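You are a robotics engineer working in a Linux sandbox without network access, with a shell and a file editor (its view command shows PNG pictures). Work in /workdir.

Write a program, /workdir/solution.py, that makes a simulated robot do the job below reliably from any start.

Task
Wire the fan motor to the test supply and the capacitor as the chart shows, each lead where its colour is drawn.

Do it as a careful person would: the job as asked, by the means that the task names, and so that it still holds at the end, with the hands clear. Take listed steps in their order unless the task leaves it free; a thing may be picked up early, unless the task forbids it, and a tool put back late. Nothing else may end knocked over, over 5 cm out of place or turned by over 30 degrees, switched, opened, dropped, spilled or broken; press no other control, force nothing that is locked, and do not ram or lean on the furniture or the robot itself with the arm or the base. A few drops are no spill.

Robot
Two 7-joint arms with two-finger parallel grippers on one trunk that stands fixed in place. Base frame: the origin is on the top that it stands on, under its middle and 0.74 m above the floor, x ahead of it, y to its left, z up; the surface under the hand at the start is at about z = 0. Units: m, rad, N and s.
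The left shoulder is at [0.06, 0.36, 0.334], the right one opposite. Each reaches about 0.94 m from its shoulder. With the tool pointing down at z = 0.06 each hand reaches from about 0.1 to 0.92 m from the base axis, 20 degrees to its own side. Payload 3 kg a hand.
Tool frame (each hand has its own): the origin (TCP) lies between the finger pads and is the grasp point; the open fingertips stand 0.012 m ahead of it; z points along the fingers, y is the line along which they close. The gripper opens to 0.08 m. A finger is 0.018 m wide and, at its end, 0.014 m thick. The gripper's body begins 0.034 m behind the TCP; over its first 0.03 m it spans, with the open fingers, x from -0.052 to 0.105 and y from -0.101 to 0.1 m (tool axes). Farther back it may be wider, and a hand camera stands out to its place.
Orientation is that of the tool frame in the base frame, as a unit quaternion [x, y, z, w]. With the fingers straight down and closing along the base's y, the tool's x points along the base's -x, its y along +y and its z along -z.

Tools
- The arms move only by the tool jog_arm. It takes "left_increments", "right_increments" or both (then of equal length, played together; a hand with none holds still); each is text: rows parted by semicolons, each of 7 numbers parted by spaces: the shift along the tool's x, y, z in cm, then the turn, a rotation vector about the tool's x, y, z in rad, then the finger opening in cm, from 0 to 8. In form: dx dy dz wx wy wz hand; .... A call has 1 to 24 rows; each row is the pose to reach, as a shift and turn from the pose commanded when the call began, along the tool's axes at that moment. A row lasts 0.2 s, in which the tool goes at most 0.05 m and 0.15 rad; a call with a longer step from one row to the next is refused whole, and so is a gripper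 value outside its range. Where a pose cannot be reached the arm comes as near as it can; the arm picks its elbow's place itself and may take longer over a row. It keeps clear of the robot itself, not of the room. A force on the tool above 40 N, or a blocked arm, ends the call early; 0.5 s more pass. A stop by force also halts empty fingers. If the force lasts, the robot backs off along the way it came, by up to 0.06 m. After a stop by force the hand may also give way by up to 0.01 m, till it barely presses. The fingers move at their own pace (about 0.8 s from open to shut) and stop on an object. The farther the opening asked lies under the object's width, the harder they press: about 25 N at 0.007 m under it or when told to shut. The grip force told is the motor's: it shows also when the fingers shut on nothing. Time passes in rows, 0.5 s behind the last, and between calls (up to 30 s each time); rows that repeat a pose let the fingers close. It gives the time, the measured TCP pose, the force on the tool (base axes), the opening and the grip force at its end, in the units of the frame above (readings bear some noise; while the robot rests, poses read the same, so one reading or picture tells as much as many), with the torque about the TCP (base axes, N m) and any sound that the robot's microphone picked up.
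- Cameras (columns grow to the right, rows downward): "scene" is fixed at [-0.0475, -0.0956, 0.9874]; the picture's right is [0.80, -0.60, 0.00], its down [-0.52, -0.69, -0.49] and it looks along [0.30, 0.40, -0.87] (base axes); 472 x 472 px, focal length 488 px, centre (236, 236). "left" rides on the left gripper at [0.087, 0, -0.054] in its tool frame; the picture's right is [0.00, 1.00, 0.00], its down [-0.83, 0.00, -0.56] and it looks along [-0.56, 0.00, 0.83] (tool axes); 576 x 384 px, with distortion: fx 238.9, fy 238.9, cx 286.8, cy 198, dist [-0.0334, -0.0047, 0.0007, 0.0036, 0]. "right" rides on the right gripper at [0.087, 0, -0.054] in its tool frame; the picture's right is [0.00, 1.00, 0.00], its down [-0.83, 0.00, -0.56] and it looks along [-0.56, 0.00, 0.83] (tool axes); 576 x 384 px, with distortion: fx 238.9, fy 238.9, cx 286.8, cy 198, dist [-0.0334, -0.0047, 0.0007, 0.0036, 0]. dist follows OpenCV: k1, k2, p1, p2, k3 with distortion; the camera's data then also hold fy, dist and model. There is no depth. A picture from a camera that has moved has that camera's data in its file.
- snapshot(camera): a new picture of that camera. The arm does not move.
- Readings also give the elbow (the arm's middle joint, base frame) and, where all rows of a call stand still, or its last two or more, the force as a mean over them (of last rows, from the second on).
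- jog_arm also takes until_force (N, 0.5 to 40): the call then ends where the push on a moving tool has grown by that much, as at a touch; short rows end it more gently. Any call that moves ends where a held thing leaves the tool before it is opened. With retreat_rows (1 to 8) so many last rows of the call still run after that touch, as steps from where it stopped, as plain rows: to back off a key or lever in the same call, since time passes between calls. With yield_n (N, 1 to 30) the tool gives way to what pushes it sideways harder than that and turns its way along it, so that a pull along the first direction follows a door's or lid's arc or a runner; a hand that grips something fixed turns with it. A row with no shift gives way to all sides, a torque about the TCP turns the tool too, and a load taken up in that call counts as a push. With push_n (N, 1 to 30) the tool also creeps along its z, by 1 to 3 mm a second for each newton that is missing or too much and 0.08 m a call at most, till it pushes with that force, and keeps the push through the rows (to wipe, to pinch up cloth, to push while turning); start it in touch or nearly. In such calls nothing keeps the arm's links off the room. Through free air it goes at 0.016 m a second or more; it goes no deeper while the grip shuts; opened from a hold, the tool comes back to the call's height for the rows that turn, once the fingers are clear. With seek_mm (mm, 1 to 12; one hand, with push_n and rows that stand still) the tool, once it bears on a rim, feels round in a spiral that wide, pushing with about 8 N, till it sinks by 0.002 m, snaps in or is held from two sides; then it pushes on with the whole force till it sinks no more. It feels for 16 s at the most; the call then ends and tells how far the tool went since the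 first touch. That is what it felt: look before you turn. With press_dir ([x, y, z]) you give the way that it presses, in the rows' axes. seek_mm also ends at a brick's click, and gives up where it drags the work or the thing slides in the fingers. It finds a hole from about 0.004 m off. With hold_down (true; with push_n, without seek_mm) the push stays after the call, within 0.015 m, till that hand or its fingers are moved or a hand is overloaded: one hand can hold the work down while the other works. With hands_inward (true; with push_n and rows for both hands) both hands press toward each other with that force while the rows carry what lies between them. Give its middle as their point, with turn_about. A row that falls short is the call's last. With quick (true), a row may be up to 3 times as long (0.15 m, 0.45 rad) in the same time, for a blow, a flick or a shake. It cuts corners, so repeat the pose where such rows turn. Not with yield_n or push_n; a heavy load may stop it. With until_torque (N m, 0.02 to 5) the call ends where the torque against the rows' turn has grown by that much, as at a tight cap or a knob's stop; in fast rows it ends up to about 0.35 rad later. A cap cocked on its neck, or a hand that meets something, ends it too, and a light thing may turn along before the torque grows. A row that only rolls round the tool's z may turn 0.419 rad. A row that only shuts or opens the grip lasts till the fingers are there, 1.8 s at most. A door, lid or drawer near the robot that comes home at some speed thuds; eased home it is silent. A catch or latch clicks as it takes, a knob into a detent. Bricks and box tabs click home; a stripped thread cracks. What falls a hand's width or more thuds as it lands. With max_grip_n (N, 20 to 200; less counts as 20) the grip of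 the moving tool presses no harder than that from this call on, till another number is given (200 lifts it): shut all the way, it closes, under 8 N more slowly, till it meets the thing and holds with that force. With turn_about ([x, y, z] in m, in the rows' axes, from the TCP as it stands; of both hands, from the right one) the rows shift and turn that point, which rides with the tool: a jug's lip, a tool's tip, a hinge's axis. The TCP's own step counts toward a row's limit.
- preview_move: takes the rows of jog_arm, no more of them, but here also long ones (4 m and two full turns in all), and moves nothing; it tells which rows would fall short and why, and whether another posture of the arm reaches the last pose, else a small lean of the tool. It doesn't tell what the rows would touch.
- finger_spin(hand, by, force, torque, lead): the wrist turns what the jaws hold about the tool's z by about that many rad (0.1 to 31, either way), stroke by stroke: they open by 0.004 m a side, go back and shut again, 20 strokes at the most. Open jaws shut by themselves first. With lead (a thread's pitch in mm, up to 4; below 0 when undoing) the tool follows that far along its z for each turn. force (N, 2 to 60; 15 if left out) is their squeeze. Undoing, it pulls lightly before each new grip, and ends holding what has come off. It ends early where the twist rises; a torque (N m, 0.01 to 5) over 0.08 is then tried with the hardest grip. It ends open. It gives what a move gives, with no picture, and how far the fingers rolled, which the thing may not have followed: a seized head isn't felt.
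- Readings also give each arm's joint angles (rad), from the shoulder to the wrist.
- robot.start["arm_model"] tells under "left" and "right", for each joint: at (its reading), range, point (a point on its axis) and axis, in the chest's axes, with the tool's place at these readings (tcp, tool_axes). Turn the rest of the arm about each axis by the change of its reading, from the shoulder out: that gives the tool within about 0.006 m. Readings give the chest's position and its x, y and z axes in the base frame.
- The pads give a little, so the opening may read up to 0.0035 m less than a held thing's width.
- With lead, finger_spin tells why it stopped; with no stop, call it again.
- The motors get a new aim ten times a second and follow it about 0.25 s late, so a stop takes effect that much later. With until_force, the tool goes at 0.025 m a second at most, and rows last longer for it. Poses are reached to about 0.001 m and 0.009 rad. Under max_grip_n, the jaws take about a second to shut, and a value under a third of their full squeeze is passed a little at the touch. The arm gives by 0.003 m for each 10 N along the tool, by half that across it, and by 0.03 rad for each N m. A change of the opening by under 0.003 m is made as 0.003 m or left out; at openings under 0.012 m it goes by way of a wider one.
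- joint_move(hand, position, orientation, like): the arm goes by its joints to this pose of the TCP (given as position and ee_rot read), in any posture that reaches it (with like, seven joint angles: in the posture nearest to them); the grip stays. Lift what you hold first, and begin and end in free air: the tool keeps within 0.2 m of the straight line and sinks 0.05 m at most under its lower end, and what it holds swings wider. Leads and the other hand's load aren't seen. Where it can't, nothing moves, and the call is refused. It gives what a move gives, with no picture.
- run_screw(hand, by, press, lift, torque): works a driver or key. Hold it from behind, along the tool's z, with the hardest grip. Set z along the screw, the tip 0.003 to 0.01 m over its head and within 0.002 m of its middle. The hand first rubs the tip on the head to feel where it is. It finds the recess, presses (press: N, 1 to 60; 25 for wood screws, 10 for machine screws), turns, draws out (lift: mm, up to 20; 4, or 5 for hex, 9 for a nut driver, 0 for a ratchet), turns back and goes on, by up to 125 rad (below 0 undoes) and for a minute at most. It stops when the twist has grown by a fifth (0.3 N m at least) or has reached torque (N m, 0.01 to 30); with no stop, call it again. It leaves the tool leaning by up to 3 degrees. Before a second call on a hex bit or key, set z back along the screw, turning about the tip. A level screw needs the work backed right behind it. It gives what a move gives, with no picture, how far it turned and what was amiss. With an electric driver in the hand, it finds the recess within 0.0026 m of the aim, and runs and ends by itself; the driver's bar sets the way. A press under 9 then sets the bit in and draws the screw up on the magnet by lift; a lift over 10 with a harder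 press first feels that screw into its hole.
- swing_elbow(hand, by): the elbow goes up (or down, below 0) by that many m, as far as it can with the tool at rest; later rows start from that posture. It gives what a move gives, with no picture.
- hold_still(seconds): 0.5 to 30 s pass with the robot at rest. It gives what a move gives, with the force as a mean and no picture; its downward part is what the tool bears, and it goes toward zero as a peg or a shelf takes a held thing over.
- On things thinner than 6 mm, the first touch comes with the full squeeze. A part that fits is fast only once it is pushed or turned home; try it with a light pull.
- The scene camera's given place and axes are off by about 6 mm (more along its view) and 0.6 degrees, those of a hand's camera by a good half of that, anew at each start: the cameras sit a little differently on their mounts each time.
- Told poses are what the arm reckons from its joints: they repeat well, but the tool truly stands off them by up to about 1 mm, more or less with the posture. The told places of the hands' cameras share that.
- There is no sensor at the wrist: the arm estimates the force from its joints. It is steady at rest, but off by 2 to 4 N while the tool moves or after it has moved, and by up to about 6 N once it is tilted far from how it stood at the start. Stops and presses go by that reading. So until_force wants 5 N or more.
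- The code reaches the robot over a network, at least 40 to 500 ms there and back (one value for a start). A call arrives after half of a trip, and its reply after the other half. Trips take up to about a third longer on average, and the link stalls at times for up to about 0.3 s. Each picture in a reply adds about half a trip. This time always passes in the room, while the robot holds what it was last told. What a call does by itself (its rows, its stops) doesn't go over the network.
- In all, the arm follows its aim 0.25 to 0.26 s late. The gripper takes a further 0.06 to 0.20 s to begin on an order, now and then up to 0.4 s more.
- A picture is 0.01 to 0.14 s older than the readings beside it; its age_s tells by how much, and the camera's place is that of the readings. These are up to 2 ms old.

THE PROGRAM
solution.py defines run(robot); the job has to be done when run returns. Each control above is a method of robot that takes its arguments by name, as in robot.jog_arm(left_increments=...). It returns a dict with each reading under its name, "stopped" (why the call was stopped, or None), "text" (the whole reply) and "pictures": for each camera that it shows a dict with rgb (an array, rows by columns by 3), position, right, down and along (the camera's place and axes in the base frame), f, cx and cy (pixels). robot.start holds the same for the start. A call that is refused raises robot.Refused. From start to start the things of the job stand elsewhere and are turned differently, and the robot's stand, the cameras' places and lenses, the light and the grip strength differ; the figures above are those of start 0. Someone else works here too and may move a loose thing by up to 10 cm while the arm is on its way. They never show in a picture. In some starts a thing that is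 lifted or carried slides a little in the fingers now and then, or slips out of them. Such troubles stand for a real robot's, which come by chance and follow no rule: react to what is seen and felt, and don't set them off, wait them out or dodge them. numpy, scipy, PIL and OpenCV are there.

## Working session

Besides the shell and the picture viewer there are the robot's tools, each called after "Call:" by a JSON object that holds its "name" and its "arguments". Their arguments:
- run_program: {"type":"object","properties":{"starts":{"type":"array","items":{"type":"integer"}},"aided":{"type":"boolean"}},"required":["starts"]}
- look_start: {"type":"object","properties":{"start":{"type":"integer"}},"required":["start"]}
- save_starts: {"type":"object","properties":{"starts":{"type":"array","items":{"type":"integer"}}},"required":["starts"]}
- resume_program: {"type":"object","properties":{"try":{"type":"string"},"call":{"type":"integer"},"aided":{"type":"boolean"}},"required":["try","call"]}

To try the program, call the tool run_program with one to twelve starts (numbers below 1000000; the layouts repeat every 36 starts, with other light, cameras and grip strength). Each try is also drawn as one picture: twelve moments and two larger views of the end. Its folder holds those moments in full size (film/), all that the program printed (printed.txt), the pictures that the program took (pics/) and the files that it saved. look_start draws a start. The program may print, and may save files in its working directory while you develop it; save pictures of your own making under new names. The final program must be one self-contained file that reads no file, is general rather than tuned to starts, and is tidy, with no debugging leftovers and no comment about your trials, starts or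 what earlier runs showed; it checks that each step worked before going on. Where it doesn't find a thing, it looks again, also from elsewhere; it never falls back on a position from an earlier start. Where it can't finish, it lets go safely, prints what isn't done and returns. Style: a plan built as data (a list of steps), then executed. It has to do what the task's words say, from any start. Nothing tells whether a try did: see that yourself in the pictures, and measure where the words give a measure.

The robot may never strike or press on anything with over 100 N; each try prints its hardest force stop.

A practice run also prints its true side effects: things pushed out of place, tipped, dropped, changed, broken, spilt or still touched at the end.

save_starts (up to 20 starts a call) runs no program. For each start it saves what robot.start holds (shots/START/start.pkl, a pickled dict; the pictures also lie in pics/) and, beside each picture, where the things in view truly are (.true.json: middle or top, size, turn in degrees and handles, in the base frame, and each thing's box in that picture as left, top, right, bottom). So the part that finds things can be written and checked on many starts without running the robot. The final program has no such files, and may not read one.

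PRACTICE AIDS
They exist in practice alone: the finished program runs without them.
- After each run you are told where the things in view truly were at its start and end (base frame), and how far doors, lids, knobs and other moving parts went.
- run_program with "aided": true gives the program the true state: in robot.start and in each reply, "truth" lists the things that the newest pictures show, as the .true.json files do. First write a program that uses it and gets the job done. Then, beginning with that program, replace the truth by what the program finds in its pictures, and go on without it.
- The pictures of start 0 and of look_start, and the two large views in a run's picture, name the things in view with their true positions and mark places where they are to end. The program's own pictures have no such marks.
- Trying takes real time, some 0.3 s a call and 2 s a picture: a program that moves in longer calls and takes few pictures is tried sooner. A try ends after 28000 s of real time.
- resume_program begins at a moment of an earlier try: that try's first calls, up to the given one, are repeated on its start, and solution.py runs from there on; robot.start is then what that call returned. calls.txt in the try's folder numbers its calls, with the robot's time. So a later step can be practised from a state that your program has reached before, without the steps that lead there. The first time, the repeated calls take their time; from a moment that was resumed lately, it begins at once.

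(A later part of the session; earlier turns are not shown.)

```bash
cd /workdir && cat src/task.py
```

```text
# ---------------------------------------------------------------- the job

Step = namedtuple("Step", "action socket")
TRIES = 8
STILL = np.zeros((8, 3))
PATIENCE = 3000  # seconds after which nothing new is begun


class Job:
    def __init__(self, robot):
        self.body = Body(robot)
        self.bench = Bench(self.body)
        self.planner = Planner(self.body, self.bench)
        self.held, self.leading = None, False
        self.offset = np.zeros(3)

    def aim(self, way):
        """Looks at what is to be taken from close by; gives the pose that takes it."""
        bench, hold, (colour, spot, _, _) = self.bench, way.hold, way.plug
        view = bench.picture(way.hand)
        bench.note(way.hand, view)
        if hold.site:
            expected = np.r_[place(spot, np.array([hold.site]))[0, :2], spot[2] + hold.site[2]]
            found, sure = fit_cable(view, colour_maps(view)[colour], expected)
        else:
            expected = spot
            found, sure = fit_plug(view, colour_maps(view), colour, middle_of(spot)[:2], spot[2] + np.arange(-3, 4) * 0.12, 0.014)
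            bench.set_clutter(min(bench.plugs(colour), key=lambda seen: norm(seen.spot[:2] - found[:2]), default=None))
        print("DBG aim", ((found - expected) * [1000, 1000, 57]).round(1), round(sure, 2))
        if sure < 0.45:
            bench.loose = [plug for plug in bench.loose if plug is not way.plug]
            raise Trouble(f"the {colour} lead is not where it was")
        (position, axes), spin = way.poses[1], turn(2, found[2] - expected[2])
        return lying(found)[0] + spin @ (position - lying(expected)[0]), spin @ axes

    def take(self, route):
        """Takes a plug or its cable off the bench."""
        body, bench, way = self.body, self.bench, route.take
        hand, colour = way.hand, way.plug.colour
        bench.set_clutter()
        body.go(hand, route.path[0])
        body.grip(hand, way.opening)
        pose = self.aim(way)
        above = shifted(pose, 0.35 * (way.poses[0][0] - way.poses[1][0]))
        own, room = body.tool_clearance([above, pose], way.opening)
        if min(own.min(), room.min()) < -0.002:
            raise Trouble(f"there is no room to take the {colour} lead")
        bench.taken += 1
        if body.glide(hand, above):
            body.glide(hand, pose, step=0.005, until_force=12)
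        self.offset = (body.pose(hand)[0] - pose[0]) @ pose[1]
        if norm(self.offset) > 0.0045:
            print("DBG down", (self.offset * 1000).round(1), body.state[hand + "_ft_force"], body.state["stopped"])
            body.glide(hand, way.poses[0], until_force=30)
            raise Trouble(f"the fingers did not get down to the {colour} lead")
        body.grip(hand, 0)
        self.held = route
        DEBUG(self, "grip")
        self.check_grip()

    def holding(self):
        way = self.held.take
        width = self.body.width(way.hand)
        return 0.001 < width < 0.007 if way.hold.site else 0.0105 < width < 0.0185

    def check_grip(self):
        if not self.holding():
            print("DBG width", self.body.width(self.held.take.hand))
            raise Trouble(f"the fingers do not hold the {self.held.take.plug.colour} lead")

    def carry(self, path):
        self.body.sweep(self.held.take.hand, path, 18)
        self.check_grip()

    def release(self, away):
        hand = self.held.take.hand
        self.body.grip(hand, AJAR)
        self.held = None
        self.body.glide(hand, away, until_force=25)

    def lay(self, way):
        """Lays what is held on the bench, and looks how it came to lie."""
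        bench, plug = self.bench, self.held.take.plug
        if self.body.glide(way.hand, between(*way.poses, 0.7)):
            self.body.glide(way.hand, between(*way.poses, 0.98), step=0.005, until_force=10)
        bench.moved[plug.colour] = way.plug.spot, self.leading
        bench.loose = [known for known in bench.loose if known is not plug] + [way.plug]
        self.release(way.poses[0])
        bench.note(way.hand, bench.picture(way.hand))

    def press(self, shifts, force, **options):
        """Pushes a plug that has not yet snapped in, while the hand makes small shifts."""
        body, hand = self.body, self.held.take.hand
        pose = body.pose(hand)
        if not body.snapped:
            body.jog(hand, [shifted(pose, shift) for shift in shifts], push_n=force, press_dir=(EX @ pose[1]).tolist(), **options)
            DEBUG(self, f"press{force}")

    def shove(self, hand, step, force):
        """Adds to a full push for a moment; a stop at the robot's force limit is no knock here."""
        body = self.body
        if not body.snapped:
            kept, body.knocks = (body.knocks, body.wary), 0
            body.glide(hand, shifted(body.pose(hand), 0.006 * EX), step=step, until_force=force)
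            body.knocks, body.wary = kept
            DEBUG(self, f"pressS{force}")

    def find_hole(self, hand, before, home, up):
        """Feels for the hole with a light push, if need be a little lower and higher; tells whether the pin sank in."""
        body = self.body
        for rise in (0, -0.006, 0.005):
            starts = [shifted(before, rise * up - back * EX) for back in (0, 0.004, -0.002)]
            if any(body.glide(hand, start, step=0.005, until_force=14) for start in starts):
                DEBUG(self, "before")
                self.press(STILL[:3], 12, seek_mm=4)
                if body.snapped or "sank" in (body.state["stopped"] or ""):
                    return (body.pose(hand)[0] - home[0])[0] < 0.004
                body.glide(hand, shifted(body.pose(hand), -0.004 * EX), until_force=30)
        return False

    def lever(self, hand, home, up):
        """A plug that sits askew in the fingers jams in the hole's mouth; it is levered straight till it slides on."""
        body = self.body
        jammed = body.pose(hand)[0]
        sense = -1 if (jammed - home[0]) @ up > 0 else 1
        steps, gone = 2 + round(abs((jammed - home[0]) @ up) / 0.002), 0
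        for way in [sense] * steps + [-sense] * (steps + 3):
            if -way * up @ body.state[hand + "_ft_force"] < 16:
                self.press(STILL[:6] + 0.002 * way * up, 14)
                gone += way
            if body.pose(hand)[0][0] > max(jammed[0] + 0.003, home[0][0] - 0.008):
                return
        self.press(STILL[:6] - 0.002 * gone * up, 14)

    def push_home(self, hand, home, up):
        """Pushes till the plug snaps in: steadily, then harder, then with a slight wiggle."""
        phases = np.linspace(0, 2 * PI, 21)[1:, None]
        wiggle = 0.0012 * (np.sin(phases) * up + np.sin(2 * phases) * np.cross(up, EX))
        for short, harder in ((0.008, (0.0003, 8)), (0.002, (0.0015, 14))):
            self.press(STILL, 28)
            if (home[0] - self.body.pose(hand)[0])[0] > short:
                self.lever(hand, home, up)
            self.press(STILL, 28)
            self.shove(hand, *harder)
            self.press(wiggle, 30)

    def regrip(self, hand, shift):
        """Shifts the grip along a plug whose pin rests in the hole."""
        body = self.body
        body.glide(hand, shifted(body.pose(hand), -0.001 * EX))
        body.grip(hand, AJAR)
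        body.glide(hand, shifted(body.pose(hand), shift * EX), step=0.005)
        body.grip(hand, 0)
        self.check_grip()
        DEBUG(self, "pressR")

    def push_in(self, socket, way):
        """Seats the held plug and lets go of it."""
        body, hand = self.body, way.hand
        gate, before, home = (shifted(pose, pose[1] @ self.offset) for pose in way.poses)
        up, body.snapped = held_frame(home, way.hold)[1][:, 2], False
        DEBUG(self, home)
        if self.find_hole(hand, before, home, up):
            if overhang(way.hold):
                if body.pose(hand)[0][0] < home[0][0]:
                    self.lever(hand, shifted(home, overhang(way.hold) * EX), up)
                self.regrip(hand, -overhang(way.hold))
            self.push_home(hand, home, up)
        if not body.snapped:
            for _ in range(2):
                body.jog(hand, [shifted(body.pose(hand), (before[0] - body.pose(hand)[0]) * EX * i / 8) for i in range(1, 9)])
            body.glide(hand, before, gate, step=0.005, until_force=20)
            raise Trouble(f"the plug did not snap into {socket}")
        self.bench.seated.add(socket)
        body.glide(hand, shifted(body.pose(hand), -0.002 * EX))
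        self.release(shifted(body.pose(hand), gate[0] - before[0] - 0.008 * EX))
        body.glide(hand, shifted(body.pose(hand), 0.05 * EZ))

    def let_go(self):
        """Lays what the hand still holds back where it came from, or else on what is under it."""
        body, (way, _, path, _) = self.body, self.held
        try:
            self.check_grip()
            passed = norm(body.arms[way.hand].pose(path)[0] - body.pose(way.hand)[0]).argmin()
            self.carry(path[max(passed, 1):0:-1])
            self.lay(way)
        except Trouble:
            pose = body.pose(way.hand)
            if self.holding():
                body.glide(way.hand, shifted(pose, (0.02 - pose[0][2]) * EZ), step=0.005, until_force=10)
            self.release(shifted(pose, max(0.075 - pose[0][2], 0) * EZ))

    def move(self, route, socket=None):
        """Takes a plug along a route; a pose at which that goes wrong is shunned from then on."""
        bench, plug = self.bench, route.take.plug
        at_stake, self.leading = route.take, bench.leads_the_way(plug)
        try:
            self.take(route)
            at_stake = route.put
            if route.put.via:
                bench.loose = [known for known in bench.loose if known.colour != plug.colour]
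                bench.moved.pop(plug.colour, None)
            self.carry(route.path[1:])
            if route.put.plug:
                self.lay(route.put)
            else:
                self.push_in(socket, route.put)
        except Trouble:
            self.planner.failures.append(at_stake.poses[-1])
            if self.held:
                self.let_go()
            raise

    def loose_plugs(self, socket):
        """The plugs that may go into a socket, the one that should first."""
        return sorted(self.bench.search(self.bench.chart[socket]), key=self.bench.leads_the_way, reverse=True)

    def put_aside(self, socket):
        """Gets this socket's lead off the strip before the panels, where another lead is to be laid out first."""
        plugs = self.loose_plugs(socket)
        face = self.bench.panels[MOTOR, 0]
        if self.bench.partner(socket) in self.bench.seated or all(plug.spot[0] > face - 0.02 and (plug.cable[:, 0] > face - 0.08).all() for plug in plugs):
            return True
        routes = (self.planner.route_aside(plug, PANEL_OF[self.bench.partner(socket)]) for plug in plugs)
        route = next(filter(None, routes), None)
        if route:
            self.move(route)
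        return True

    def plug_in(self, socket):
        """Seats a plug of the charted colour; one that lies awkwardly is first moved into the open."""
        bench, planner = self.bench, self.planner
        puts = planner.ways_to_socket(socket)
        if not puts:
            print(f"no hand can get at {socket}")
            return True
        plugs = self.loose_plugs(socket)
        fit = bench.due(plugs[0].colour) == 1 or bench.leads_the_way(plugs[0]) or len(planner.failures) > 3
        route = planner.route_to_socket(plugs[0], puts) if fit else None
        route = route or next(filter(None, (planner.route_to_stage(plug, puts) for plug in plugs)), None)
        if not route:
            bench.taken += 1
            raise Trouble(f"there is no way to take the {plugs[0].colour} lead to {socket}")
        self.move(route, socket)
        return socket in bench.seated

    def work_off(self, step):
        self.planner.failures = []
        for _ in range(TRIES):
            if step.socket in self.bench.seated or self.body.state["time_s"] > PATIENCE:
                return
            try:
                if step.action(self, step.socket):
                    return
            except Trouble as why:
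                print(why)

    def stand_clear(self):
        with suppress(Trouble, Stuck):
            if self.held:
                self.let_go()
        for hand in HANDS:
            with suppress(Trouble, Stuck):
                self.body.park(hand)


def make_plan(bench):
    """Lead by lead, the motor's end first; of two leads on one side the later one is put aside before."""
    plan = []
    for first, second in (("LINK", "START"), ("COMMON", "MAIN")):
        plan.append(Step(Job.put_aside, second))
        plan += [Step(Job.plug_in, end) for socket in (first, second) for end in (socket, bench.partner(socket))]
    return plan


def run(robot):
    job = Job(robot)
    bench = job.bench
    try:
        bench.survey()
        bench.read_chart()
        DEBUG(job, "survey")
        for _ in range(2):
            for step in make_plan(bench):
                job.work_off(step)
            bench.inspect()
            if bench.seated == set(NAMES):
                break
    except (Trouble, Stuck) as why:
        print(why)
    job.stand_clear()
    DEBUG(job, "end")
    missing = [socket for socket in NAMES if socket not in bench.seated]
    print("Not wired: " + ", ".join(missing) if missing else "All four leads are plugged in as the chart shows.")
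```

```bash
cd /workdir && cat src/bench.py; cat my/debug.py my/build.py
```

```text
# ---------------------------------------------------------------- looking round

CAMERA = np.array([0.087, 0, -0.054])
CAMERA_DROP = np.radians(56)  # how far the camera looks down when the fingers point straight down
# Where the panels and the chart may stand, until they are found.
PANEL_AREA = [Box((0.2, 0.12, 0), (0.45, 0.76, 0.135)),
              Box((0, 0.17, -0.07), (0.3, 0.71, 0), (0.36, 0, 0.14), turn(1, -np.radians(68))),
              Box((-2, 0.98, 0), (2, 2, 2)), Box((0.15, -0.9, 0), (0.9, -0.08, 0.15)), Box((0.35, -0.9, 0), (0.9, -0.05, 0.27))]
# Places from which to look for the sockets, and where to aim.
SOCKET_VIEWS = (((0.05, 0.68, 0.18), (0.25, 0.58, 0.04)), ((0.06, 0.6, 0.15), (0.25, 0.53, 0.04)),
                ((0.11, 0.13, 0.2), (0.25, 0.25, 0.04)), ((0.08, 0.16, 0.16), (0.25, 0.27, 0.04)),
                ((0.02, 0.72, 0.14), (0.25, 0.64, 0.04)), ((0.1, 0.08, 0.15), (0.25, 0.22, 0.04)),
                ((0.03, 0.57, 0.2), (0.25, 0.5, 0.04)))
SPOTS = grid(np.arange(-0.08, 0.6, 0.025), np.arange(-0.14, 1.0, 0.025), [HALF])
TETHER = 0.31  # how far apart the boots of a lead's plugs may be taken

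# A loose plug: its spot (x, y, yaw), spots along its cable, and how often a lead had been taken when it was seen.
Plug = namedtuple("Plug", "colour spot cable seen")


def camera_pose(eye, yaw, drop, roll=0.0):
    """The tool's pose that puts its camera at the eye, looking along yaw and down by drop."""
    axes = turn(2, yaw) @ turn(1, drop) @ turn(0, roll) @ turn(1, -CAMERA_DROP) @ DOWN
    return eye - axes @ CAMERA, axes


def poses_to_see(eye, target):
    """Tool poses that show the target from about the eye, the truest first."""
    outward = np.sign(eye[1] - 0.36)
    poses = []
    for shift in ((0, 0, 0), (0, 0, 0.02), (0, 0.02 * outward, 0), (0, 0.03 * outward, 0.03), (-0.03, 0.03 * outward, 0.05)):
        place_of_eye = np.add(eye, shift)
        x, y, z = unit(target - place_of_eye)
        poses += [camera_pose(place_of_eye, np.arctan2(y, x), np.arcsin(-z) + tip, roll)
                  for tip in (0, 0.2, -0.2) for roll in (0, 0.3, -0.3)]
    return poses


def in_sight(pose, points):
    """How well a hand's camera shows points on the bench, from 0 to 1, if nothing stands between."""
    eye = pose[0] + pose[1] @ CAMERA
    ahead, side, up = ((points - eye) @ pose[1] @ DOWN @ turn(1, CAMERA_DROP)).T
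    framed = (np.abs(side) < 1.05 * ahead) & (up > -0.68 * ahead) & (up < 0.25 * ahead)
    return framed * ramp(norm(points - eye), 0.5, 0.2) * ramp(unit(eye - points)[:, 2], 0.55, 0.9)


def lying(spot):
    """The frame of a plug on the bench: at the front of its body, x along the pin."""
    return np.r_[spot[:2], HALF], turn(2, spot[2])


class Bench:
    """What is known of the bench, and the ways to find out more."""

    def __init__(self, body):
        self.body = body
        self.mounts = {hand: np.zeros(6) for hand in HANDS}
        self.views = [(hand, View(body.state["pictures"][hand])) for hand in HANDS]
        self.sightings = []
        self.panels = None
        self.chart = None
        self.loose = []
        self.taken = 0
        self.moved = {}
        self.seated = set()
        self.outlooks = []
        body.furniture = PANEL_AREA

    def mouth(self, socket):
        return socket_places(self.panels)[NAMES.index(socket)]

    def partner(self, socket):
        """The socket at the other end of the same lead."""
        return next(name for name in NAMES if name != socket and self.chart[name] == self.chart[socket])

    def anchor(self, colour):
        """The boot of the plug of this colour that is already seated, if there is one."""
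        return next((self.mouth(s) - (BODY + BOOT) * EX for s in self.seated if self.chart[s] == colour), None)

    def plugs(self, colour):
        return [plug for plug in self.loose if plug.colour == colour]

    def due(self, colour):
        """How many plugs of a colour must still lie loose."""
        return 2 - sum(self.chart[socket] == colour for socket in self.seated)

    def leads_the_way(self, plug):
        """Whether this is the plug for the motor: the one from which its lead curled to the left before it was moved."""
        mates = [mate.spot for mate in self.plugs(plug.colour) if mate is not plug]
        if plug.colour not in self.moved:
            return (np.reshape(mates or plug.cable, (-1, 3)) - plug.spot).sum(0) @ heading(plug.spot[2] + PI / 2) > 0
        spot, leading = self.moved[plug.colour]
        return leading == (norm((plug.spot - spot)[:2]) < min([norm((mate - spot)[:2]) for mate in mates] or [0.08]))

    def set_clutter(self, target=None):
        """Counts all plugs but the target as obstacles."""
        self.body.clutter = (
            [Box((-BODY - BOOT - 0.01, -0.008, -0.008), (0, 0.008, 0.008), self.mouth(socket), round_about=0) for socket in self.seated]
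            + [Box((-BODY - BOOT / 2, -HALF, -HALF), (0, HALF, HALF), *lying(plug.spot)) for plug in self.loose if plug is not target])

    def picture(self, hand):
        return View(self.body.robot.snapshot(camera=hand)["pictures"][hand], self.mounts[hand])

    def look(self, hand, poses):
        """A picture from the first of the poses that the hand can get to, or None."""
        body = self.body
        body.park(other(hand))
        own, room = body.tool_clearance(poses, body.width(hand))
        choices = (body.postures(hand, poses[i]) for i in np.flatnonzero((own > 0.014) & (room > 0.012))[:40])
        for q in islice(filter(len, choices), 4):
            try:
                body.go(hand, q[(body.effort(hand, q) + body.strain(hand, q)).argmin()])
                return self.picture(hand)
            except Trouble as why:
                print(why)
        return None

    def survey(self):
        """Finds the sockets, and with their help how the cameras sit on the hands."""
        body, rings, pads = self.body, np.zeros((0, 3)), []
        for hand in HANDS:
            body.grip(hand, 0.03)
        body.park("right")
        pads += self.pads("right", self.picture("right"))
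        for count, (eye, target) in enumerate(SOCKET_VIEWS, 1):
            view = self.look("left", poses_to_see(eye, target))
            if view is None:
                continue
            self.views.append(("left", view))
            pads += self.pads("left", view)
            rings = np.vstack([rings] + [ring[0] for ring in find_rings(view, (0.15, 0.08), (0.36, 0.8))])
            if count < 4 or len(rings) < 4:
                continue
            panels = match_panels(rings)[0]
            for _ in range(3):
                sockets = [(hand, view, *seen) for hand, view in self.views[2:] for seen in sight_sockets(view, panels)]
                panels, mounts = adjust(sockets + pads, panels)
            if np.bincount([PANEL[seen[2]] for seen in sockets], minlength=3).min() >= 3:
                self.panels, self.mounts, body.furniture = panels, mounts, furniture(panels)
                for hand, view in self.views:
                    view.correct(mounts[hand])
                return
        raise Trouble("the sockets were not found")

    def pads(self, hand, view):
        return [(hand, view, *seen) for seen in sight_pads(view, *self.body.pose(hand), self.body.width(hand))]

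    def read_chart(self):
        origin, axes = easel_frame(self.panels)
        dots = origin + 0.18 * axes[:, 0]
        for shift in ((-0.24, 0, 0.08), (-0.2, -0.05, 0.14), (-0.2, 0.05, 0.14), (-0.26, -0.08, 0.0)):
            view = self.look("left", poses_to_see(dots + shift, dots + 0.04 * EZ))
            self.chart = view and read_chart(view, self.panels)
            if self.chart:
                return
        raise Trouble("the chart could not be read")

    def hidden(self, hand, view, points):
        """Which points lie behind furniture, seated plugs or the robot."""
        body = self.body
        balls = np.vstack([body.arms[hand].balls(body.joints(hand), body.width(hand))[0], body.resting[other(hand)]])
        radii = np.tile(RADII + 0.003 * FINGER, 2)
        keep = norm(balls - view.position) > radii + 0.025
        offsets, rays = balls[keep] - view.position, unit(points - view.position)
        along = np.clip(rays @ offsets.T, 0, norm(points - view.position)[:, None])
        behind = (norm(offsets - along[..., None] * rays[:, None]) < radii[keep]).any(1)
        seated = [Box((-BODY - BOOT, -HALF, -HALF), (0, HALF, HALF), self.mouth(socket)) for socket in self.seated]
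        return behind | np.any([box.hides(view.position, points) for box in body.furniture + POLE_BASE + [POLE] + seated], 0)

    def note(self, hand, view, least=0.6):
        """Takes note of the loose plugs in a picture; tells how well it shows each spot of the bench."""
        def hidden(points):
            return self.hidden(hand, view, points) | (norm(points - view.position) > 0.5)

        def shown(points):
            return in_sight(self.body.pose(hand), points) * ~hidden(points)

        maps, loose = colour_maps(view), []
        for colour in filter(self.due, COLOURS):
            known = self.plugs(colour)
            for spot, _ in find_plugs(view, maps, colour, hidden, least)[:self.due(colour)]:
                cable = trace_cable(view, maps[colour], spot)
                for same in [plug for plug in known if norm(middle_of(plug.spot) - middle_of(spot)) < 0.02]:
                    known = [plug for plug in known if plug is not same]
                    if same.seen == self.taken and len(same.cable) > len(cable) + 2:
                        cable = same.cable
                loose.append(Plug(colour, spot, cable, self.taken))
            known = [plug for plug in known if shown(middle_of(plug.spot)[None])[0] < 0.2]
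            loose += known[:self.due(colour) - sum(plug.colour == colour for plug in loose)]
        self.loose = loose
        self.set_clutter()
        return shown(SPOTS)

    def inspect(self):
        """Looks at the sockets again; one that shows no plug of its colour is no longer counted as wired."""
        matches = {}
        for eye, target in SOCKET_VIEWS:
            near = [socket for socket in self.seated if norm(self.mouth(socket) - target) < 0.2 and matches.get(socket, 0) < 0.4]
            view = near and self.look("left", poses_to_see(eye, target))
            for socket in near if view else ():
                points = self.mouth(socket) + grid(np.linspace(-0.024, -0.006, 4), (-0.003, 0.003), [HALF + 0.001])
                values = view.sample(colour_maps(view)[self.chart[socket]], points - 0.001 * EZ)[~self.hidden("left", view, points)]
                if len(values) > 4 and np.isfinite(values).all():
                    matches[socket] = max(matches.get(socket, 0), values.mean())
        print("DBG inspect", {k: round(float(v), 2) for k, v in matches.items()})
        self.seated -= {socket for socket, match in matches.items() if match < 0.15}

    def list_outlooks(self):
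        """Poses from which the left hand can look down on the bench, with what each of them shows."""
        foot = self.body.arms["left"].shoulder * [1, 1, 0]
        screens = self.body.furniture + POLE_BASE + [POLE, Box((-0.07, -0.07, 0), (0.07, 0.07, 0.4), foot)]
        for eye in grid(np.arange(0.02, 0.5, 0.09), np.arange(0, 0.95, 0.09), (0.2, 0.3)):
            clear = ~np.any([box.hides(eye, SPOTS) for box in screens], 0)
            poses = [camera_pose(eye, yaw, drop) for yaw in np.arange(8) * PI / 4 for drop in (1.15, 1.55)]
            own, room = self.body.tool_clearance(poses, 0.03)
            self.outlooks += [(pose, in_sight(pose, SPOTS) * clear) for pose, free in zip(poses, (own > 0.03) & (room > 0.02)) if free]

    def search(self, colour):
        """The loose plugs of a colour as they lie now. Looks where they most likely are, from a new place each time."""
        def fresh():
            return [plug for plug in self.plugs(colour) if plug.seen == self.taken]

        if not self.outlooks:
            self.list_outlooks()
        anchor = self.anchor(colour)
        ends = [self.mouth(socket) * [1, 1.5, 1] - 0.22 * EY for socket in NAMES
                if self.chart[socket] == colour and PANEL_OF[socket] != MOTOR]
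        hints = np.array([plug.spot[:2] for plug in self.plugs(colour)] + [end[:2] for end in ends])
        weight = 0.03 + np.exp(-gaps(SPOTS[:, :2], hints) ** 2 / 0.02).sum(1)
        if anchor is not None:
            weight *= norm(SPOTS - anchor) < TETHER + 0.1
        outlooks = self.outlooks
        for count in range(10):
            if len(fresh()) >= (self.due(colour) if count < 2 else 1):
                break
            outlooks = sorted(outlooks, key=lambda outlook: -outlook[1] @ weight)
            view = self.look("left", [pose for pose, _ in outlooks])
            if view is None:
                break
            outlooks = [outlook for outlook in outlooks if norm(outlook[0][0] + outlook[0][1] @ CAMERA - view.position) > 0.04]
            weight = weight * (1 - 0.9 * ramp(self.note("left", view, 0.6 if count < 3 else 0.48), 0, 0.4))
        if not fresh():
            raise Trouble(f"no loose {colour} plug was found")
        return fresh()
import json,builtins
_log=open('log.txt','w')
def LOG(*a): builtins.print(*a,file=_log,flush=True)
def print(*a,**k):
    LOG(*a)
    if not str(a[0]).startswith('DBG'): builtins.print(*a,**k)
def DEBUG(job,tag):
    b=job.body; be=job.bench
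    if isinstance(tag,tuple): job.home=tag; return
    if tag.startswith('press'):
        h=job.held.take.hand; s=b.state
        LOG('DBG p'+tag[5:],((b.pose(h)[0]-job.home[0])*1000).round(1),'SNAP' if b.snapped else str(np.round(s[h+'_ft_force']).astype(int)),*(['sunk%.1f'%(1000*s.get(f'the {h} tool went since the first touch',[0])[0]),'' if s['stopped'] else 'MISS'] if tag=='press12' else [(s['stopped'] or '')[28:60]]))
    if tag=='survey':
        LOG('panels',be.panels.round(4).tolist(),'mounts',{h:(m*1000).round(1).tolist() for h,m in be.mounts.items()},'t',b.state['time_s'],''.join(c[0] for c in be.chart.values()))
        json.dump({'panels':be.panels.tolist(),'mounts':{h:m.tolist() for h,m in be.mounts.items()}},open('cal.json','w'))
    if tag in('grip','before') and 'truth' in b.robot.start:
        hand,colour,hold=job.held.take.hand,job.held.take.plug.colour,job.held.take.hold
        r=b.robot.snapshot(camera=hand); p,a=b.pose(hand); p0,a0=grasp((np.zeros(3),np.eye(3)),hold); F=a@a0.T; o=p-F@p0
        T=[t for t in r['truth'] if t['name']==colour+' plug']
        if T:
            t=min(T,key=lambda t:norm(np.array(t['centre'])-p))
            LOG('  ',tag,'inhand',((np.array(t['centre'])-o)@F*1000+[12,0,0]).round(1),'tilt',t.get('tilt'),'w',b.width(hand),*(['F',np.round(b.state[hand+'_ft_force']).astype(int)] if tag=='before' else []),'t',b.state['time_s'])
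        else: LOG('  ',tag,'no truth')
    if tag=='end': LOG('end',b.state['time_s'],sorted(be.seated))
import pickle
_pic=Bench.picture; _count=[0]
def _picture(self,hand):
    r=self.body.robot.snapshot(camera=hand); _count[0]+=1
    if self.panels is not None:
        pickle.dump(dict(hand=hand,pic=r['pictures'][hand],truth=r.get('truth'),state={k:v for k,v in self.body.state.items() if k not in('pictures','truth')},seated=set(self.seated),loose=[tuple(p) for p in self.loose],taken=self.taken,mounts=self.mounts,panels=self.panels,resting=self.body.resting),open(f'snap{_count[0]:02d}.pkl','wb'))
    return View(r['pictures'][hand],self.mounts[hand])
Bench.picture=_picture
_note=Bench.note
def _n(self,hand,view,least=0.6):
    o=_note(self,hand,view,least); LOG('DBG note',_count[0],' '.join(f'{p.colour[:3]}({p.spot[0]:.3f},{p.spot[1]:.3f},{np.degrees(wrap(p.spot[2])):.0f}){len(p.cable)}' for p in self.loose if p.seen==self.taken)); return o
Bench.note=_n
_take=Job.take
def _t(self,route):
    w=route.take; h=w.hold; p=route.put.plug; f=lambda s:f'({s[0]:.3f},{s[1]:.3f},{np.degrees(wrap(s[2])):.0f})'
    LOG(f"GO {w.plug.colour}{f(w.plug.spot)} {w.hand[0]}{h.flip}/{np.degrees(h.pitch):.0f}",'cable%.0f'%(100*np.hypot(*h.site[:2])) if h.site else 'skew' if w.opening==WIDE else '','->',f(p.spot) if p else 'socket',f"cost {route.cost:.1f} t {self.body.state['time_s']:.0f} snap {_count[0]}")
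    return _take(self,route)
Job.take=_t
PATIENCE=1700
import re,ast,sys
HEAD='''"""Wires the fan motor to the test supply and the capacitor as the chart shows.

The hand cameras find the sockets, read the chart and find the loose plugs. A plan of steps then seats the plugs one by
one. Each is taken, carried on a route that lays its lead clear of the robot, and pushed in until it snaps.
"""
'''
raw=''.join(open(f'/workdir/src/{f}.py').read() for f in ('core','motion','vision','leads','panels','bench','plan','task'))
s=''.join(l for l in raw.splitlines(True) if 'DBG' not in l and 'DEBUG(' not in l)
s=HEAD+s; ast.parse(s); open('/workdir/my/final.py','w').write(s); print(len(s.splitlines()),'lines; longest',max(map(len,s.splitlines())))
if sys.argv[1:]==['dev']: open('/workdir/solution.py','w').write(HEAD+raw+open('/workdir/my/debug.py').read())
if sys.argv[1:]==['final']: open('/workdir/solution.py','w').write(s)
```

```bash
cd /workdir && python my/build.py dev && cp -r src bak/src_049 && cat my/lg2.sh
```

```text
1747 lines; longest 155
#!/bin/bash
# very compact log
for d in /workdir/runs/$1; do echo "== $d"; grep -v "DBG   route\|DBG sweep.*None$\|DBG refused\|swing off\|^panels\|DBG note\|DBG aim\|inspect" $d/log.txt | sed 's/DBG //;s/stopped in row//;s/(\(left\|right\) hand): the force on the tool//;s/the commanded.*//;s/inhand//;s/  */ /g;s/ )\?: it sank.*/ sank/;s/ d\?)\?: the force on.*//;s/ w 0.012[0-9]//;s/ tilt 90//;s/ t [0-9]*\.[0-9]$//;s/-> socket/S/' | cut -c1-${2:-110} | awk '/^GO|^the|^end|^noway/{printf "\n%s", $0; next}{printf " |%s", $0}'; echo; done
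```

Call:
{"name": "run_program", "arguments": {"starts": [70,71,38,47,61,36,37,39,49,52,46,68], "aided": false}}

```text
start 70: the program ran to its end; ended at 982 s after 360 calls; force stops 0; side effects: none; picture: runs/049_start70/film.png
truly, at the start (base frame, m): black patch lead middle [0.161, 0.755, 0.003]; black plug middle [0.217, 0.656, 0.007], turned -164.0 degrees; red patch lead middle [0.269, 0.846, 0.003]; red plug middle [0.256, 0.733, 0.007], turned -173.0 degrees; yellow patch lead middle [0.105, -0.006, 0.003]; yellow plug middle [0.145, 0.1, 0.007], turned -34.0 degrees; yellow plug middle [0.188, 0.072, 0.007], turned -34.0 degrees; blue patch lead middle [0.369, 0.015, 0.003]; blue plug middle [0.329, 0.122, 0.007], turned 7.0 degrees; blue plug middle [0.381, 0.129, 0.007], turned 7.0 degrees
truly, at the end (base frame, m): black patch lead middle [0.141, 0.584, 0.019]; black plug middle [0.248, 0.55, 0.042], turned -90.0 degrees; black plug middle [0.248, 0.625, 0.042], turned -90.0 degrees; red patch lead middle [0.144, 0.585, 0.022]; red plug middle [0.247, 0.51, 0.042], turned -90.0 degrees; red plug middle [0.248, 0.665, 0.042], turned -90.0 degrees; yellow patch lead middle [0.221, 0.357, 0.02]; yellow plug middle [0.248, 0.245, 0.042], turned -90.0 degrees; yellow plug middle [0.248, 0.47, 0.042], turned -90.0 degrees; blue patch lead middle [0.204, 0.315, 0.018]; blue plug middle [0.248, 0.205, 0.042], turned -91.0 degrees; blue plug middle [0.246, 0.43, 0.042], turned -90.0 degrees
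a move of the left hand was refused: row 1 steps farther than a row can; nothing moved
All four leads are plugged in as the chart shows.

start 71: the program ran to its end; ended at 1034 s after 410 calls; force stops 0; side effects: none; picture: runs/049_start71/film.png
truly, at the start (base frame, m): black patch lead middle [0.194, 0.916, 0.003]; black plug middle [0.186, 0.803, 0.007], turned -171.0 degrees; black plug middle [0.237, 0.811, 0.007], turned -171.0 degrees; red patch lead middle [0.296, 0.903, 0.003]; red plug middle [0.312, 0.791, 0.007], turned -159.0 degrees; red plug middle [0.36, 0.809, 0.007], turned -159.0 degrees; yellow patch lead middle [0.201, 0.09, 0.003]; yellow plug middle [0.231, 0.2, 0.007], turned -2.0 degrees; blue patch lead middle [0.315, -0.03, 0.003]; blue plug middle [0.276, 0.077, 0.007], turned 7.0 degrees; blue plug middle [0.328, 0.083, 0.007], turned 7.0 degrees
truly, at the end (base frame, m): black patch lead middle [0.141, 0.586, 0.019]; black plug middle [0.248, 0.55, 0.042], turned -90.0 degrees; black plug middle [0.248, 0.625, 0.042], turned -90.0 degrees; red patch lead middle [0.144, 0.585, 0.023]; red plug middle [0.248, 0.51, 0.042], turned -90.0 degrees; red plug middle [0.248, 0.665, 0.042], turned -89.0 degrees; yellow patch lead middle [0.221, 0.357, 0.022]; yellow plug middle [0.248, 0.245, 0.042], turned -90.0 degrees; yellow plug middle [0.248, 0.47, 0.042], turned -90.0 degrees; blue patch lead middle [0.202, 0.316, 0.018]; blue plug middle [0.248, 0.205, 0.042], turned -90.0 degrees; blue plug middle [0.248, 0.43, 0.042], turned -90.0 degrees
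the fingers did not get down to the yellow lead
a move of the left hand was refused: row 1 steps farther than a row can; nothing moved
All four leads are plugged in as the chart shows.

start 38: the program ran to its end; ended at 814 s after 322 calls; force stops 0; side effects: none; picture: runs/049_start38/film.png
truly, at the start (base frame, m): black patch lead middle [0.085, 0.726, 0.003]; black plug middle [0.12, 0.618, 0.007], turned -149.0 degrees; black plug middle [0.164, 0.644, 0.007], turned -149.0 degrees; red patch lead middle [0.333, 0.803, 0.003]; red plug middle [0.345, 0.69, 0.007], turned -160.0 degrees; red plug middle [0.394, 0.707, 0.007], turned -160.0 degrees; blue plug middle [0.244, 0.082, 0.007], turned -9.0 degrees
truly, at the end (base frame, m): black patch lead middle [0.142, 0.531, 0.019]; black plug middle [0.248, 0.5, 0.042], turned -90.0 degrees; black plug middle [0.248, 0.575, 0.042], turned -90.0 degrees; red patch lead middle [0.145, 0.535, 0.022]; red plug middle [0.248, 0.46, 0.042], turned -90.0 degrees; red plug middle [0.248, 0.615, 0.042], turned -90.0 degrees; yellow patch lead middle [0.212, 0.308, 0.016]; yellow plug middle [0.248, 0.195, 0.042], turned -90.0 degrees; yellow plug middle [0.248, 0.42, 0.042], turned -90.0 degrees; blue patch lead middle [0.209, 0.262, 0.018]; blue plug middle [0.248, 0.155, 0.042], turned -90.0 degrees; blue plug middle [0.248, 0.38, 0.042], turned -90.0 degrees
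All four leads are plugged in as the chart shows.

start 47: the program ran to its end; ended at 835 s after 298 calls; force stops 0; side effects: none; picture: runs/049_start47/film.png
truly, at the start (base frame, m): black patch lead middle [0.243, 0.85, 0.003]; red patch lead middle [0.391, 0.786, 0.003]; red plug middle [0.392, 0.672, 0.007], turned -166.0 degrees; red plug middle [0.443, 0.684, 0.007], turned -166.0 degrees; yellow patch lead middle [0.107, 0.019, 0.003]; yellow plug middle [0.053, 0.119, 0.007], turned 16.0 degrees; yellow plug middle [0.103, 0.133, 0.007], turned 16.0 degrees; blue patch lead middle [0.295, -0.066, 0.003]; blue plug middle [0.292, 0.047, 0.007], turned -12.0 degrees; blue plug middle [0.343, 0.037, 0.007], turned -12.0 degrees
truly, at the end (base frame, m): black patch lead middle [0.141, 0.533, 0.019]; black plug middle [0.247, 0.5, 0.042], turned -90.0 degrees; black plug middle [0.247, 0.575, 0.042], turned -90.0 degrees; red patch lead middle [0.145, 0.535, 0.023]; red plug middle [0.248, 0.46, 0.042], turned -90.0 degrees; red plug middle [0.248, 0.615, 0.042], turned -90.0 degrees; yellow patch lead middle [0.213, 0.307, 0.016]; yellow plug middle [0.248, 0.195, 0.042], turned -90.0 degrees; yellow plug middle [0.248, 0.42, 0.042], turned -90.0 degrees; blue patch lead middle [0.208, 0.262, 0.018]; blue plug middle [0.248, 0.155, 0.042], turned -90.0 degrees; blue plug middle [0.247, 0.38, 0.042], turned -90.0 degrees
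All four leads are plugged in as the chart shows.

start 61: the program ran to its end; ended at 1246 s after 443 calls; force stops 1, the hardest at 40 N; side effects: none; picture: runs/049_start61/film.png
truly, at the start (base frame, m): black patch lead middle [0.189, 0.695, 0.003]; black plug middle [0.156, 0.586, 0.007], turned 176.0 degrees; black plug middle [0.208, 0.582, 0.007], turned 176.0 degrees; red patch lead middle [0.342, 0.816, 0.003]; red plug middle [0.309, 0.707, 0.007], turned 176.0 degrees; red plug middle [0.36, 0.704, 0.007], turned 176.0 degrees; blue patch lead middle [0.338, -0.076, 0.004]; blue plug middle [0.331, 0.026, 0.007], turned -16.0 degrees; blue plug middle [0.388, 0.037, 0.007], turned -14.0 degrees
truly, at the end (base frame, m): black patch lead middle [0.141, 0.532, 0.019]; black plug middle [0.248, 0.5, 0.042], turned -90.0 degrees; black plug middle [0.248, 0.575, 0.042], turned -90.0 degrees; red patch lead middle [0.145, 0.535, 0.023]; red plug middle [0.248, 0.46, 0.042], turned -90.0 degrees; red plug middle [0.248, 0.615, 0.042], turned -90.0 degrees; yellow patch lead middle [0.214, 0.298, 0.024]; yellow plug middle [0.248, 0.195, 0.042], turned -90.0 degrees; yellow plug middle [0.247, 0.42, 0.042], turned -90.0 degrees; blue patch lead middle [0.21, 0.265, 0.062]; blue plug middle [0.248, 0.155, 0.042], turned 91.0 degrees; blue plug middle [0.248, 0.38, 0.042], turned -91.0 degrees
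the plug did not snap into START
the plug did not snap into START
All four leads are plugged in as the chart shows.

start 36: the program ran to its end; ended at 912 s after 349 calls; force stops 0; side effects: none; picture: runs/049_start36/film.png
truly, at the start (base frame, m): black patch lead middle [0.059, 0.791, 0.003]; black plug middle [0.081, 0.679, 0.007], turned -155.0 degrees; black plug middle [0.129, 0.701, 0.007], turned -155.0 degrees; red patch lead middle [0.27, 0.87, 0.003]; red plug middle [0.258, 0.757, 0.007], turned -173.0 degrees; red plug middle [0.31, 0.764, 0.007], turned -173.0 degrees; yellow patch lead middle [0.097, -0.016, 0.003]; yellow plug middle [0.117, 0.096, 0.007], turned -23.0 degrees; yellow plug middle [0.165, 0.076, 0.007], turned -23.0 degrees; blue patch lead middle [0.25, 0.132, 0.003]; blue plug middle [0.178, 0.214, 0.007], turned 37.0 degrees; blue plug middle [0.219, 0.245, 0.007], turned 37.0 degrees
truly, at the end (base frame, m): black patch lead middle [0.142, 0.584, 0.019]; black plug middle [0.248, 0.55, 0.042], turned -90.0 degrees; black plug middle [0.248, 0.625, 0.042], turned -90.0 degrees; red patch lead middle [0.144, 0.585, 0.022]; red plug middle [0.248, 0.51, 0.042], turned -90.0 degrees; red plug middle [0.247, 0.665, 0.042], turned -89.0 degrees; yellow patch lead middle [0.221, 0.356, 0.02]; yellow plug middle [0.248, 0.245, 0.042], turned -91.0 degrees; yellow plug middle [0.248, 0.47, 0.042], turned -90.0 degrees; blue patch lead middle [0.162, 0.314, 0.02]; blue plug middle [0.248, 0.205, 0.042], turned 89.0 degrees; blue plug middle [0.248, 0.43, 0.042], turned -90.0 degrees
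All four leads are plugged in as the chart shows.

start 37: the program ran to its end; ended at 1374 s after 503 calls; force stops 2, the hardest at 45 N; side effects: none; picture: runs/049_start37/film.png
truly, at the start (base frame, m): black patch lead middle [0.101, 0.829, 0.003]; red patch lead middle [0.125, 0.795, 0.004]; red plug middle [0.184, 0.69, 0.007], turned -141.0 degrees; red plug middle [0.217, 0.736, 0.007], turned -139.0 degrees; yellow patch lead middle [0.171, 0.14, 0.003]; yellow plug middle [0.088, 0.217, 0.007], turned 34.0 degrees; yellow plug middle [0.131, 0.246, 0.007], turned 34.0 degrees; blue patch lead middle [0.378, -0.011, 0.003]; blue plug middle [0.298, 0.071, 0.007], turned 31.0 degrees; blue plug middle [0.342, 0.098, 0.007], turned 31.0 degrees
truly, at the end (base frame, m): black patch lead middle [0.191, 0.622, 0.019]; black plug middle [0.248, 0.55, 0.042], turned 90.0 degrees; black plug middle [0.248, 0.625, 0.042], turned -84.0 degrees; red patch lead middle [0.165, 0.61, 0.024]; red plug middle [0.248, 0.51, 0.042], turned 90.0 degrees; red plug middle [0.247, 0.665, 0.042], turned 90.0 degrees; yellow patch lead middle [0.219, 0.358, 0.026]; yellow plug middle [0.248, 0.245, 0.042], turned -90.0 degrees; yellow plug middle [0.248, 0.47, 0.042], turned -90.0 degrees; blue patch lead middle [0.211, 0.32, 0.019]; blue plug middle [0.248, 0.205, 0.042], turned -91.0 degrees; blue plug middle [0.248, 0.43, 0.042], turned -90.0 degrees
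a move of the left hand was refused: row 1 steps farther than a row can; nothing moved
the plug did not snap into MAIN
All four leads are plugged in as the chart shows.

start 39: the program ran to its end; ended at 884 s after 310 calls; force stops 0; side effects: none; picture: runs/049_start39/film.png
truly, at the start (base frame, m): black patch lead middle [0.034, 0.794, 0.003]; black plug middle [0.056, 0.682, 0.007], turned -155.0 degrees; black plug middle [0.104, 0.704, 0.007], turned -156.0 degrees; red patch lead middle [0.466, 0.865, 0.003]; red plug middle [0.382, 0.788, 0.007], turned 146.0 degrees; red plug middle [0.425, 0.759, 0.007], turned 146.0 degrees; yellow patch lead middle [0.128, 0.006, 0.003]; yellow plug middle [0.175, 0.11, 0.007], turned -38.0 degrees; yellow plug middle [0.216, 0.078, 0.007], turned -38.0 degrees; blue patch lead middle [0.336, 0.007, 0.003]; blue plug middle [0.287, 0.11, 0.007], turned 12.0 degrees; blue plug middle [0.338, 0.121, 0.007], turned 12.0 degrees
truly, at the end (base frame, m): black patch lead middle [0.141, 0.583, 0.019]; black plug middle [0.248, 0.55, 0.042], turned -90.0 degrees; black plug middle [0.248, 0.625, 0.042], turned -90.0 degrees; red patch lead middle [0.144, 0.586, 0.023]; red plug middle [0.248, 0.51, 0.042], turned -90.0 degrees; red plug middle [0.248, 0.665, 0.042], turned -90.0 degrees; yellow patch lead middle [0.221, 0.356, 0.022]; yellow plug middle [0.247, 0.245, 0.042], turned -90.0 degrees; yellow plug middle [0.248, 0.47, 0.042], turned -90.0 degrees; blue patch lead middle [0.208, 0.313, 0.019]; blue plug middle [0.248, 0.205, 0.042], turned -91.0 degrees; blue plug middle [0.248, 0.43, 0.042], turned -90.0 degrees
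All four leads are plugged in as the chart shows.

start 49: the program ran to its end; ended at 1102 s after 396 calls; force stops 1, the hardest at 74 N; side effects: none; picture: runs/049_start49/film.png
truly, at the start (base frame, m): red patch lead middle [0.47, 0.767, 0.003]; red plug middle [0.407, 0.673, 0.007], turned 160.0 degrees; red plug middle [0.455, 0.654, 0.007], turned 159.0 degrees; yellow patch lead middle [0.211, 0.138, 0.003]; yellow plug middle [0.128, 0.216, 0.007], turned 34.0 degrees; yellow plug middle [0.171, 0.245, 0.007], turned 34.0 degrees; blue patch lead middle [0.338, -0.029, 0.003]; blue plug middle [0.298, 0.077, 0.007], turned 8.0 degrees; blue plug middle [0.349, 0.084, 0.007], turned 8.0 degrees
truly, at the end (base frame, m): black patch lead middle [0.142, 0.583, 0.019]; black plug middle [0.248, 0.55, 0.042], turned -90.0 degrees; black plug middle [0.248, 0.625, 0.042], turned -90.0 degrees; red patch lead middle [0.145, 0.584, 0.022]; red plug middle [0.248, 0.51, 0.042], turned -90.0 degrees; red plug middle [0.248, 0.665, 0.042], turned -90.0 degrees; yellow patch lead middle [0.217, 0.359, 0.021]; yellow plug middle [0.248, 0.245, 0.042], turned -90.0 degrees; yellow plug middle [0.248, 0.47, 0.042], turned -90.0 degrees; blue patch lead middle [0.204, 0.312, 0.019]; blue plug middle [0.248, 0.205, 0.042], turned -90.0 degrees; blue plug middle [0.248, 0.43, 0.042], turned -90.0 degrees
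All four leads are plugged in as the chart shows.

start 52: the program ran to its end; ended at 1759 s after 726 calls; force stops 0; side effects: none; picture: runs/049_start52/film.png
truly, at the start (base frame, m): black patch lead middle [0.086, 0.771, 0.003]; black plug middle [0.092, 0.657, 0.007], turned -164.0 degrees; black plug middle [0.142, 0.671, 0.007], turned -164.0 degrees; red patch lead middle [0.163, 0.825, 0.003]; red plug middle [0.193, 0.715, 0.007], turned -151.0 degrees; red plug middle [0.239, 0.74, 0.007], turned -151.0 degrees; yellow patch lead middle [0.148, 0.112, 0.003]; yellow plug middle [0.065, 0.192, 0.007], turned 26.0 degrees; yellow plug middle [0.112, 0.215, 0.007], turned 26.0 degrees; blue patch lead middle [0.232, 0.051, 0.003]; blue plug middle [0.159, 0.138, 0.007], turned 27.0 degrees; blue plug middle [0.205, 0.162, 0.007], turned 27.0 degrees
truly, at the end (base frame, m): black patch lead middle [0.142, 0.586, 0.019]; black plug middle [0.248, 0.55, 0.042], turned -90.0 degrees; black plug middle [0.248, 0.625, 0.042], turned -90.0 degrees; red patch lead middle [0.145, 0.583, 0.022]; red plug middle [0.248, 0.51, 0.042], turned -90.0 degrees; red plug middle [0.248, 0.665, 0.042], turned -89.0 degrees; yellow patch lead middle [0.224, 0.354, 0.021]; yellow plug middle [0.248, 0.245, 0.042], turned -91.0 degrees; yellow plug middle [0.248, 0.47, 0.042], turned -90.0 degrees; blue patch lead middle [0.471, -0.01, 0.005]; blue plug middle [0.434, 0.129, 0.009], turned -143.0 degrees; blue plug middle [0.334, -0.068, 0.01], turned -77.0 degrees
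there is no way to take the blue lead to START
Not wired: START, OUT

start 46: the program ran to its end; ended at 1768 s after 526 calls; force stops 0; side effects: none; picture: runs/049_start46/film.png
truly, at the start (base frame, m): black patch lead middle [0.162, 0.883, 0.003]; black plug middle [0.139, 0.771, 0.007], turned -178.0 degrees; black plug middle [0.191, 0.773, 0.007], turned -178.0 degrees; red patch lead middle [0.354, 0.88, 0.003]; red plug middle [0.349, 0.766, 0.007], turned -169.0 degrees; red plug middle [0.4, 0.776, 0.007], turned -169.0 degrees; yellow patch lead middle [0.093, 0.113, 0.003]; blue patch lead middle [0.235, 0.015, 0.003]; blue plug middle [0.199, 0.123, 0.007], turned 5.0 degrees; blue plug middle [0.251, 0.128, 0.007], turned 5.0 degrees
truly, at the end (base frame, m): black patch lead middle [0.092, 0.632, 0.019]; black plug middle [0.198, 0.6, 0.042], turned -90.0 degrees; black plug middle [0.198, 0.675, 0.042], turned -90.0 degrees; red patch lead middle [0.095, 0.635, 0.022]; red plug middle [0.198, 0.56, 0.042], turned -90.0 degrees; red plug middle [0.198, 0.715, 0.042], turned -90.0 degrees; yellow patch lead middle [0.259, 0.049, 0.004]; yellow plug middle [0.196, 0.138, 0.007], turned -136.0 degrees; yellow plug middle [0.226, 0.142, 0.009], turned -152.0 degrees; blue patch lead middle [0.15, 0.156, 0.024]; blue plug middle [0.28, 0.108, 0.007], turned 104.0 degrees; blue plug middle [0.198, 0.255, 0.042], turned -90.0 degrees
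there is no way to take the yellow lead to LINK
there is no way to take the yellow lead to LINK
there is no way to take the yellow lead to LINK
there is no way to take the yellow lead to LINK
there is no way to take the yellow lead to LINK
there is no way to take the yellow lead to LINK
there is no way to take the yellow lead to LINK
there is no way to take the yellow lead to LINK
the plug did not snap into FEED
the plug did not snap into FEED
the plug did not snap into FEED
the plug did not snap into FEED
the plug did not snap into FEED
no hand can get at FEED
there is no way to take the blue lead to START
there is no way to take the blue lead to START
there is no way to take the blue lead to START
there is no way to take the blue lead to START
there is no way to take the blue lead to START
there is no way to take the blue lead to START
there is no way to take the blue lead to START
there is no way to take the blue lead to START
the plug did not snap into OUT
there is no way to take the yellow lead to LINK
there is no way to take the yellow lead to LINK
there is no way to take the yellow lead to LINK
there is no way to take the yellow lead to LINK
there is no way to take the yellow lead to LINK
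there is no way to take the yellow lead to LINK
there is no way to take the yellow lead to LINK
there is no way to take the yellow lead to LINK
no hand can get at FEED
Not wired: LINK, START, FEED

start 68: the program ran to its end; ended at 1123 s after 345 calls; force stops 0; side effects: rt yellow lead is still touched; picture: runs/049_start68/film.png
truly, at the start (base frame, m): red patch lead middle [0.275, 0.863, 0.003]; red plug middle [0.279, 0.749, 0.007], turned -164.0 degrees; red plug middle [0.329, 0.763, 0.007], turned -164.0 degrees; yellow patch lead middle [0.166, 0.117, 0.003]; yellow plug middle [0.11, 0.208, 0.007], turned 25.0 degrees; blue patch lead middle [0.178, 0.004, 0.003]; blue plug middle [0.229, 0.106, 0.007], turned -40.0 degrees; blue plug middle [0.269, 0.073, 0.007], turned -40.0 degrees
truly, at the end (base frame, m): black patch lead middle [0.091, 0.584, 0.019]; black plug middle [0.198, 0.55, 0.042], turned -90.0 degrees; black plug middle [0.198, 0.625, 0.042], turned -90.0 degrees; red patch lead middle [0.094, 0.585, 0.023]; red plug middle [0.198, 0.51, 0.042], turned -90.0 degrees; red plug middle [0.198, 0.665, 0.042], turned -90.0 degrees; yellow patch lead middle [0.08, 0.229, 0.011]; yellow plug middle [0.132, 0.162, 0.007], turned -137.0 degrees; yellow plug middle [0.198, 0.245, 0.042], turned -90.0 degrees; blue patch lead middle [0.157, 0.078, 0.01]; blue plug middle [0.107, -0.098, 0.007], turned 166.0 degrees; blue plug middle [0.198, 0.205, 0.042], turned -91.0 degrees
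there is no way to take the yellow lead to LINK
there is no way to take the yellow lead to LINK
there is no way to take the yellow lead to LINK
there is no way to take the yellow lead to LINK
there is no way to take the yellow lead to LINK
there is no way to take the yellow lead to LINK
there is no way to take the yellow lead to LINK
there is no way to take the yellow lead to LINK
no hand can get at START
there is no way to take the yellow lead to LINK
there is no way to take the yellow lead to LINK
there is no way to take the yellow lead to LINK
there is no way to take the yellow lead to LINK
there is no way to take the yellow lead to LINK
there is no way to take the yellow lead to LINK
there is no way to take the yellow lead to LINK
there is no way to take the yellow lead to LINK
no hand can get at START
Not wired: LINK, START
```

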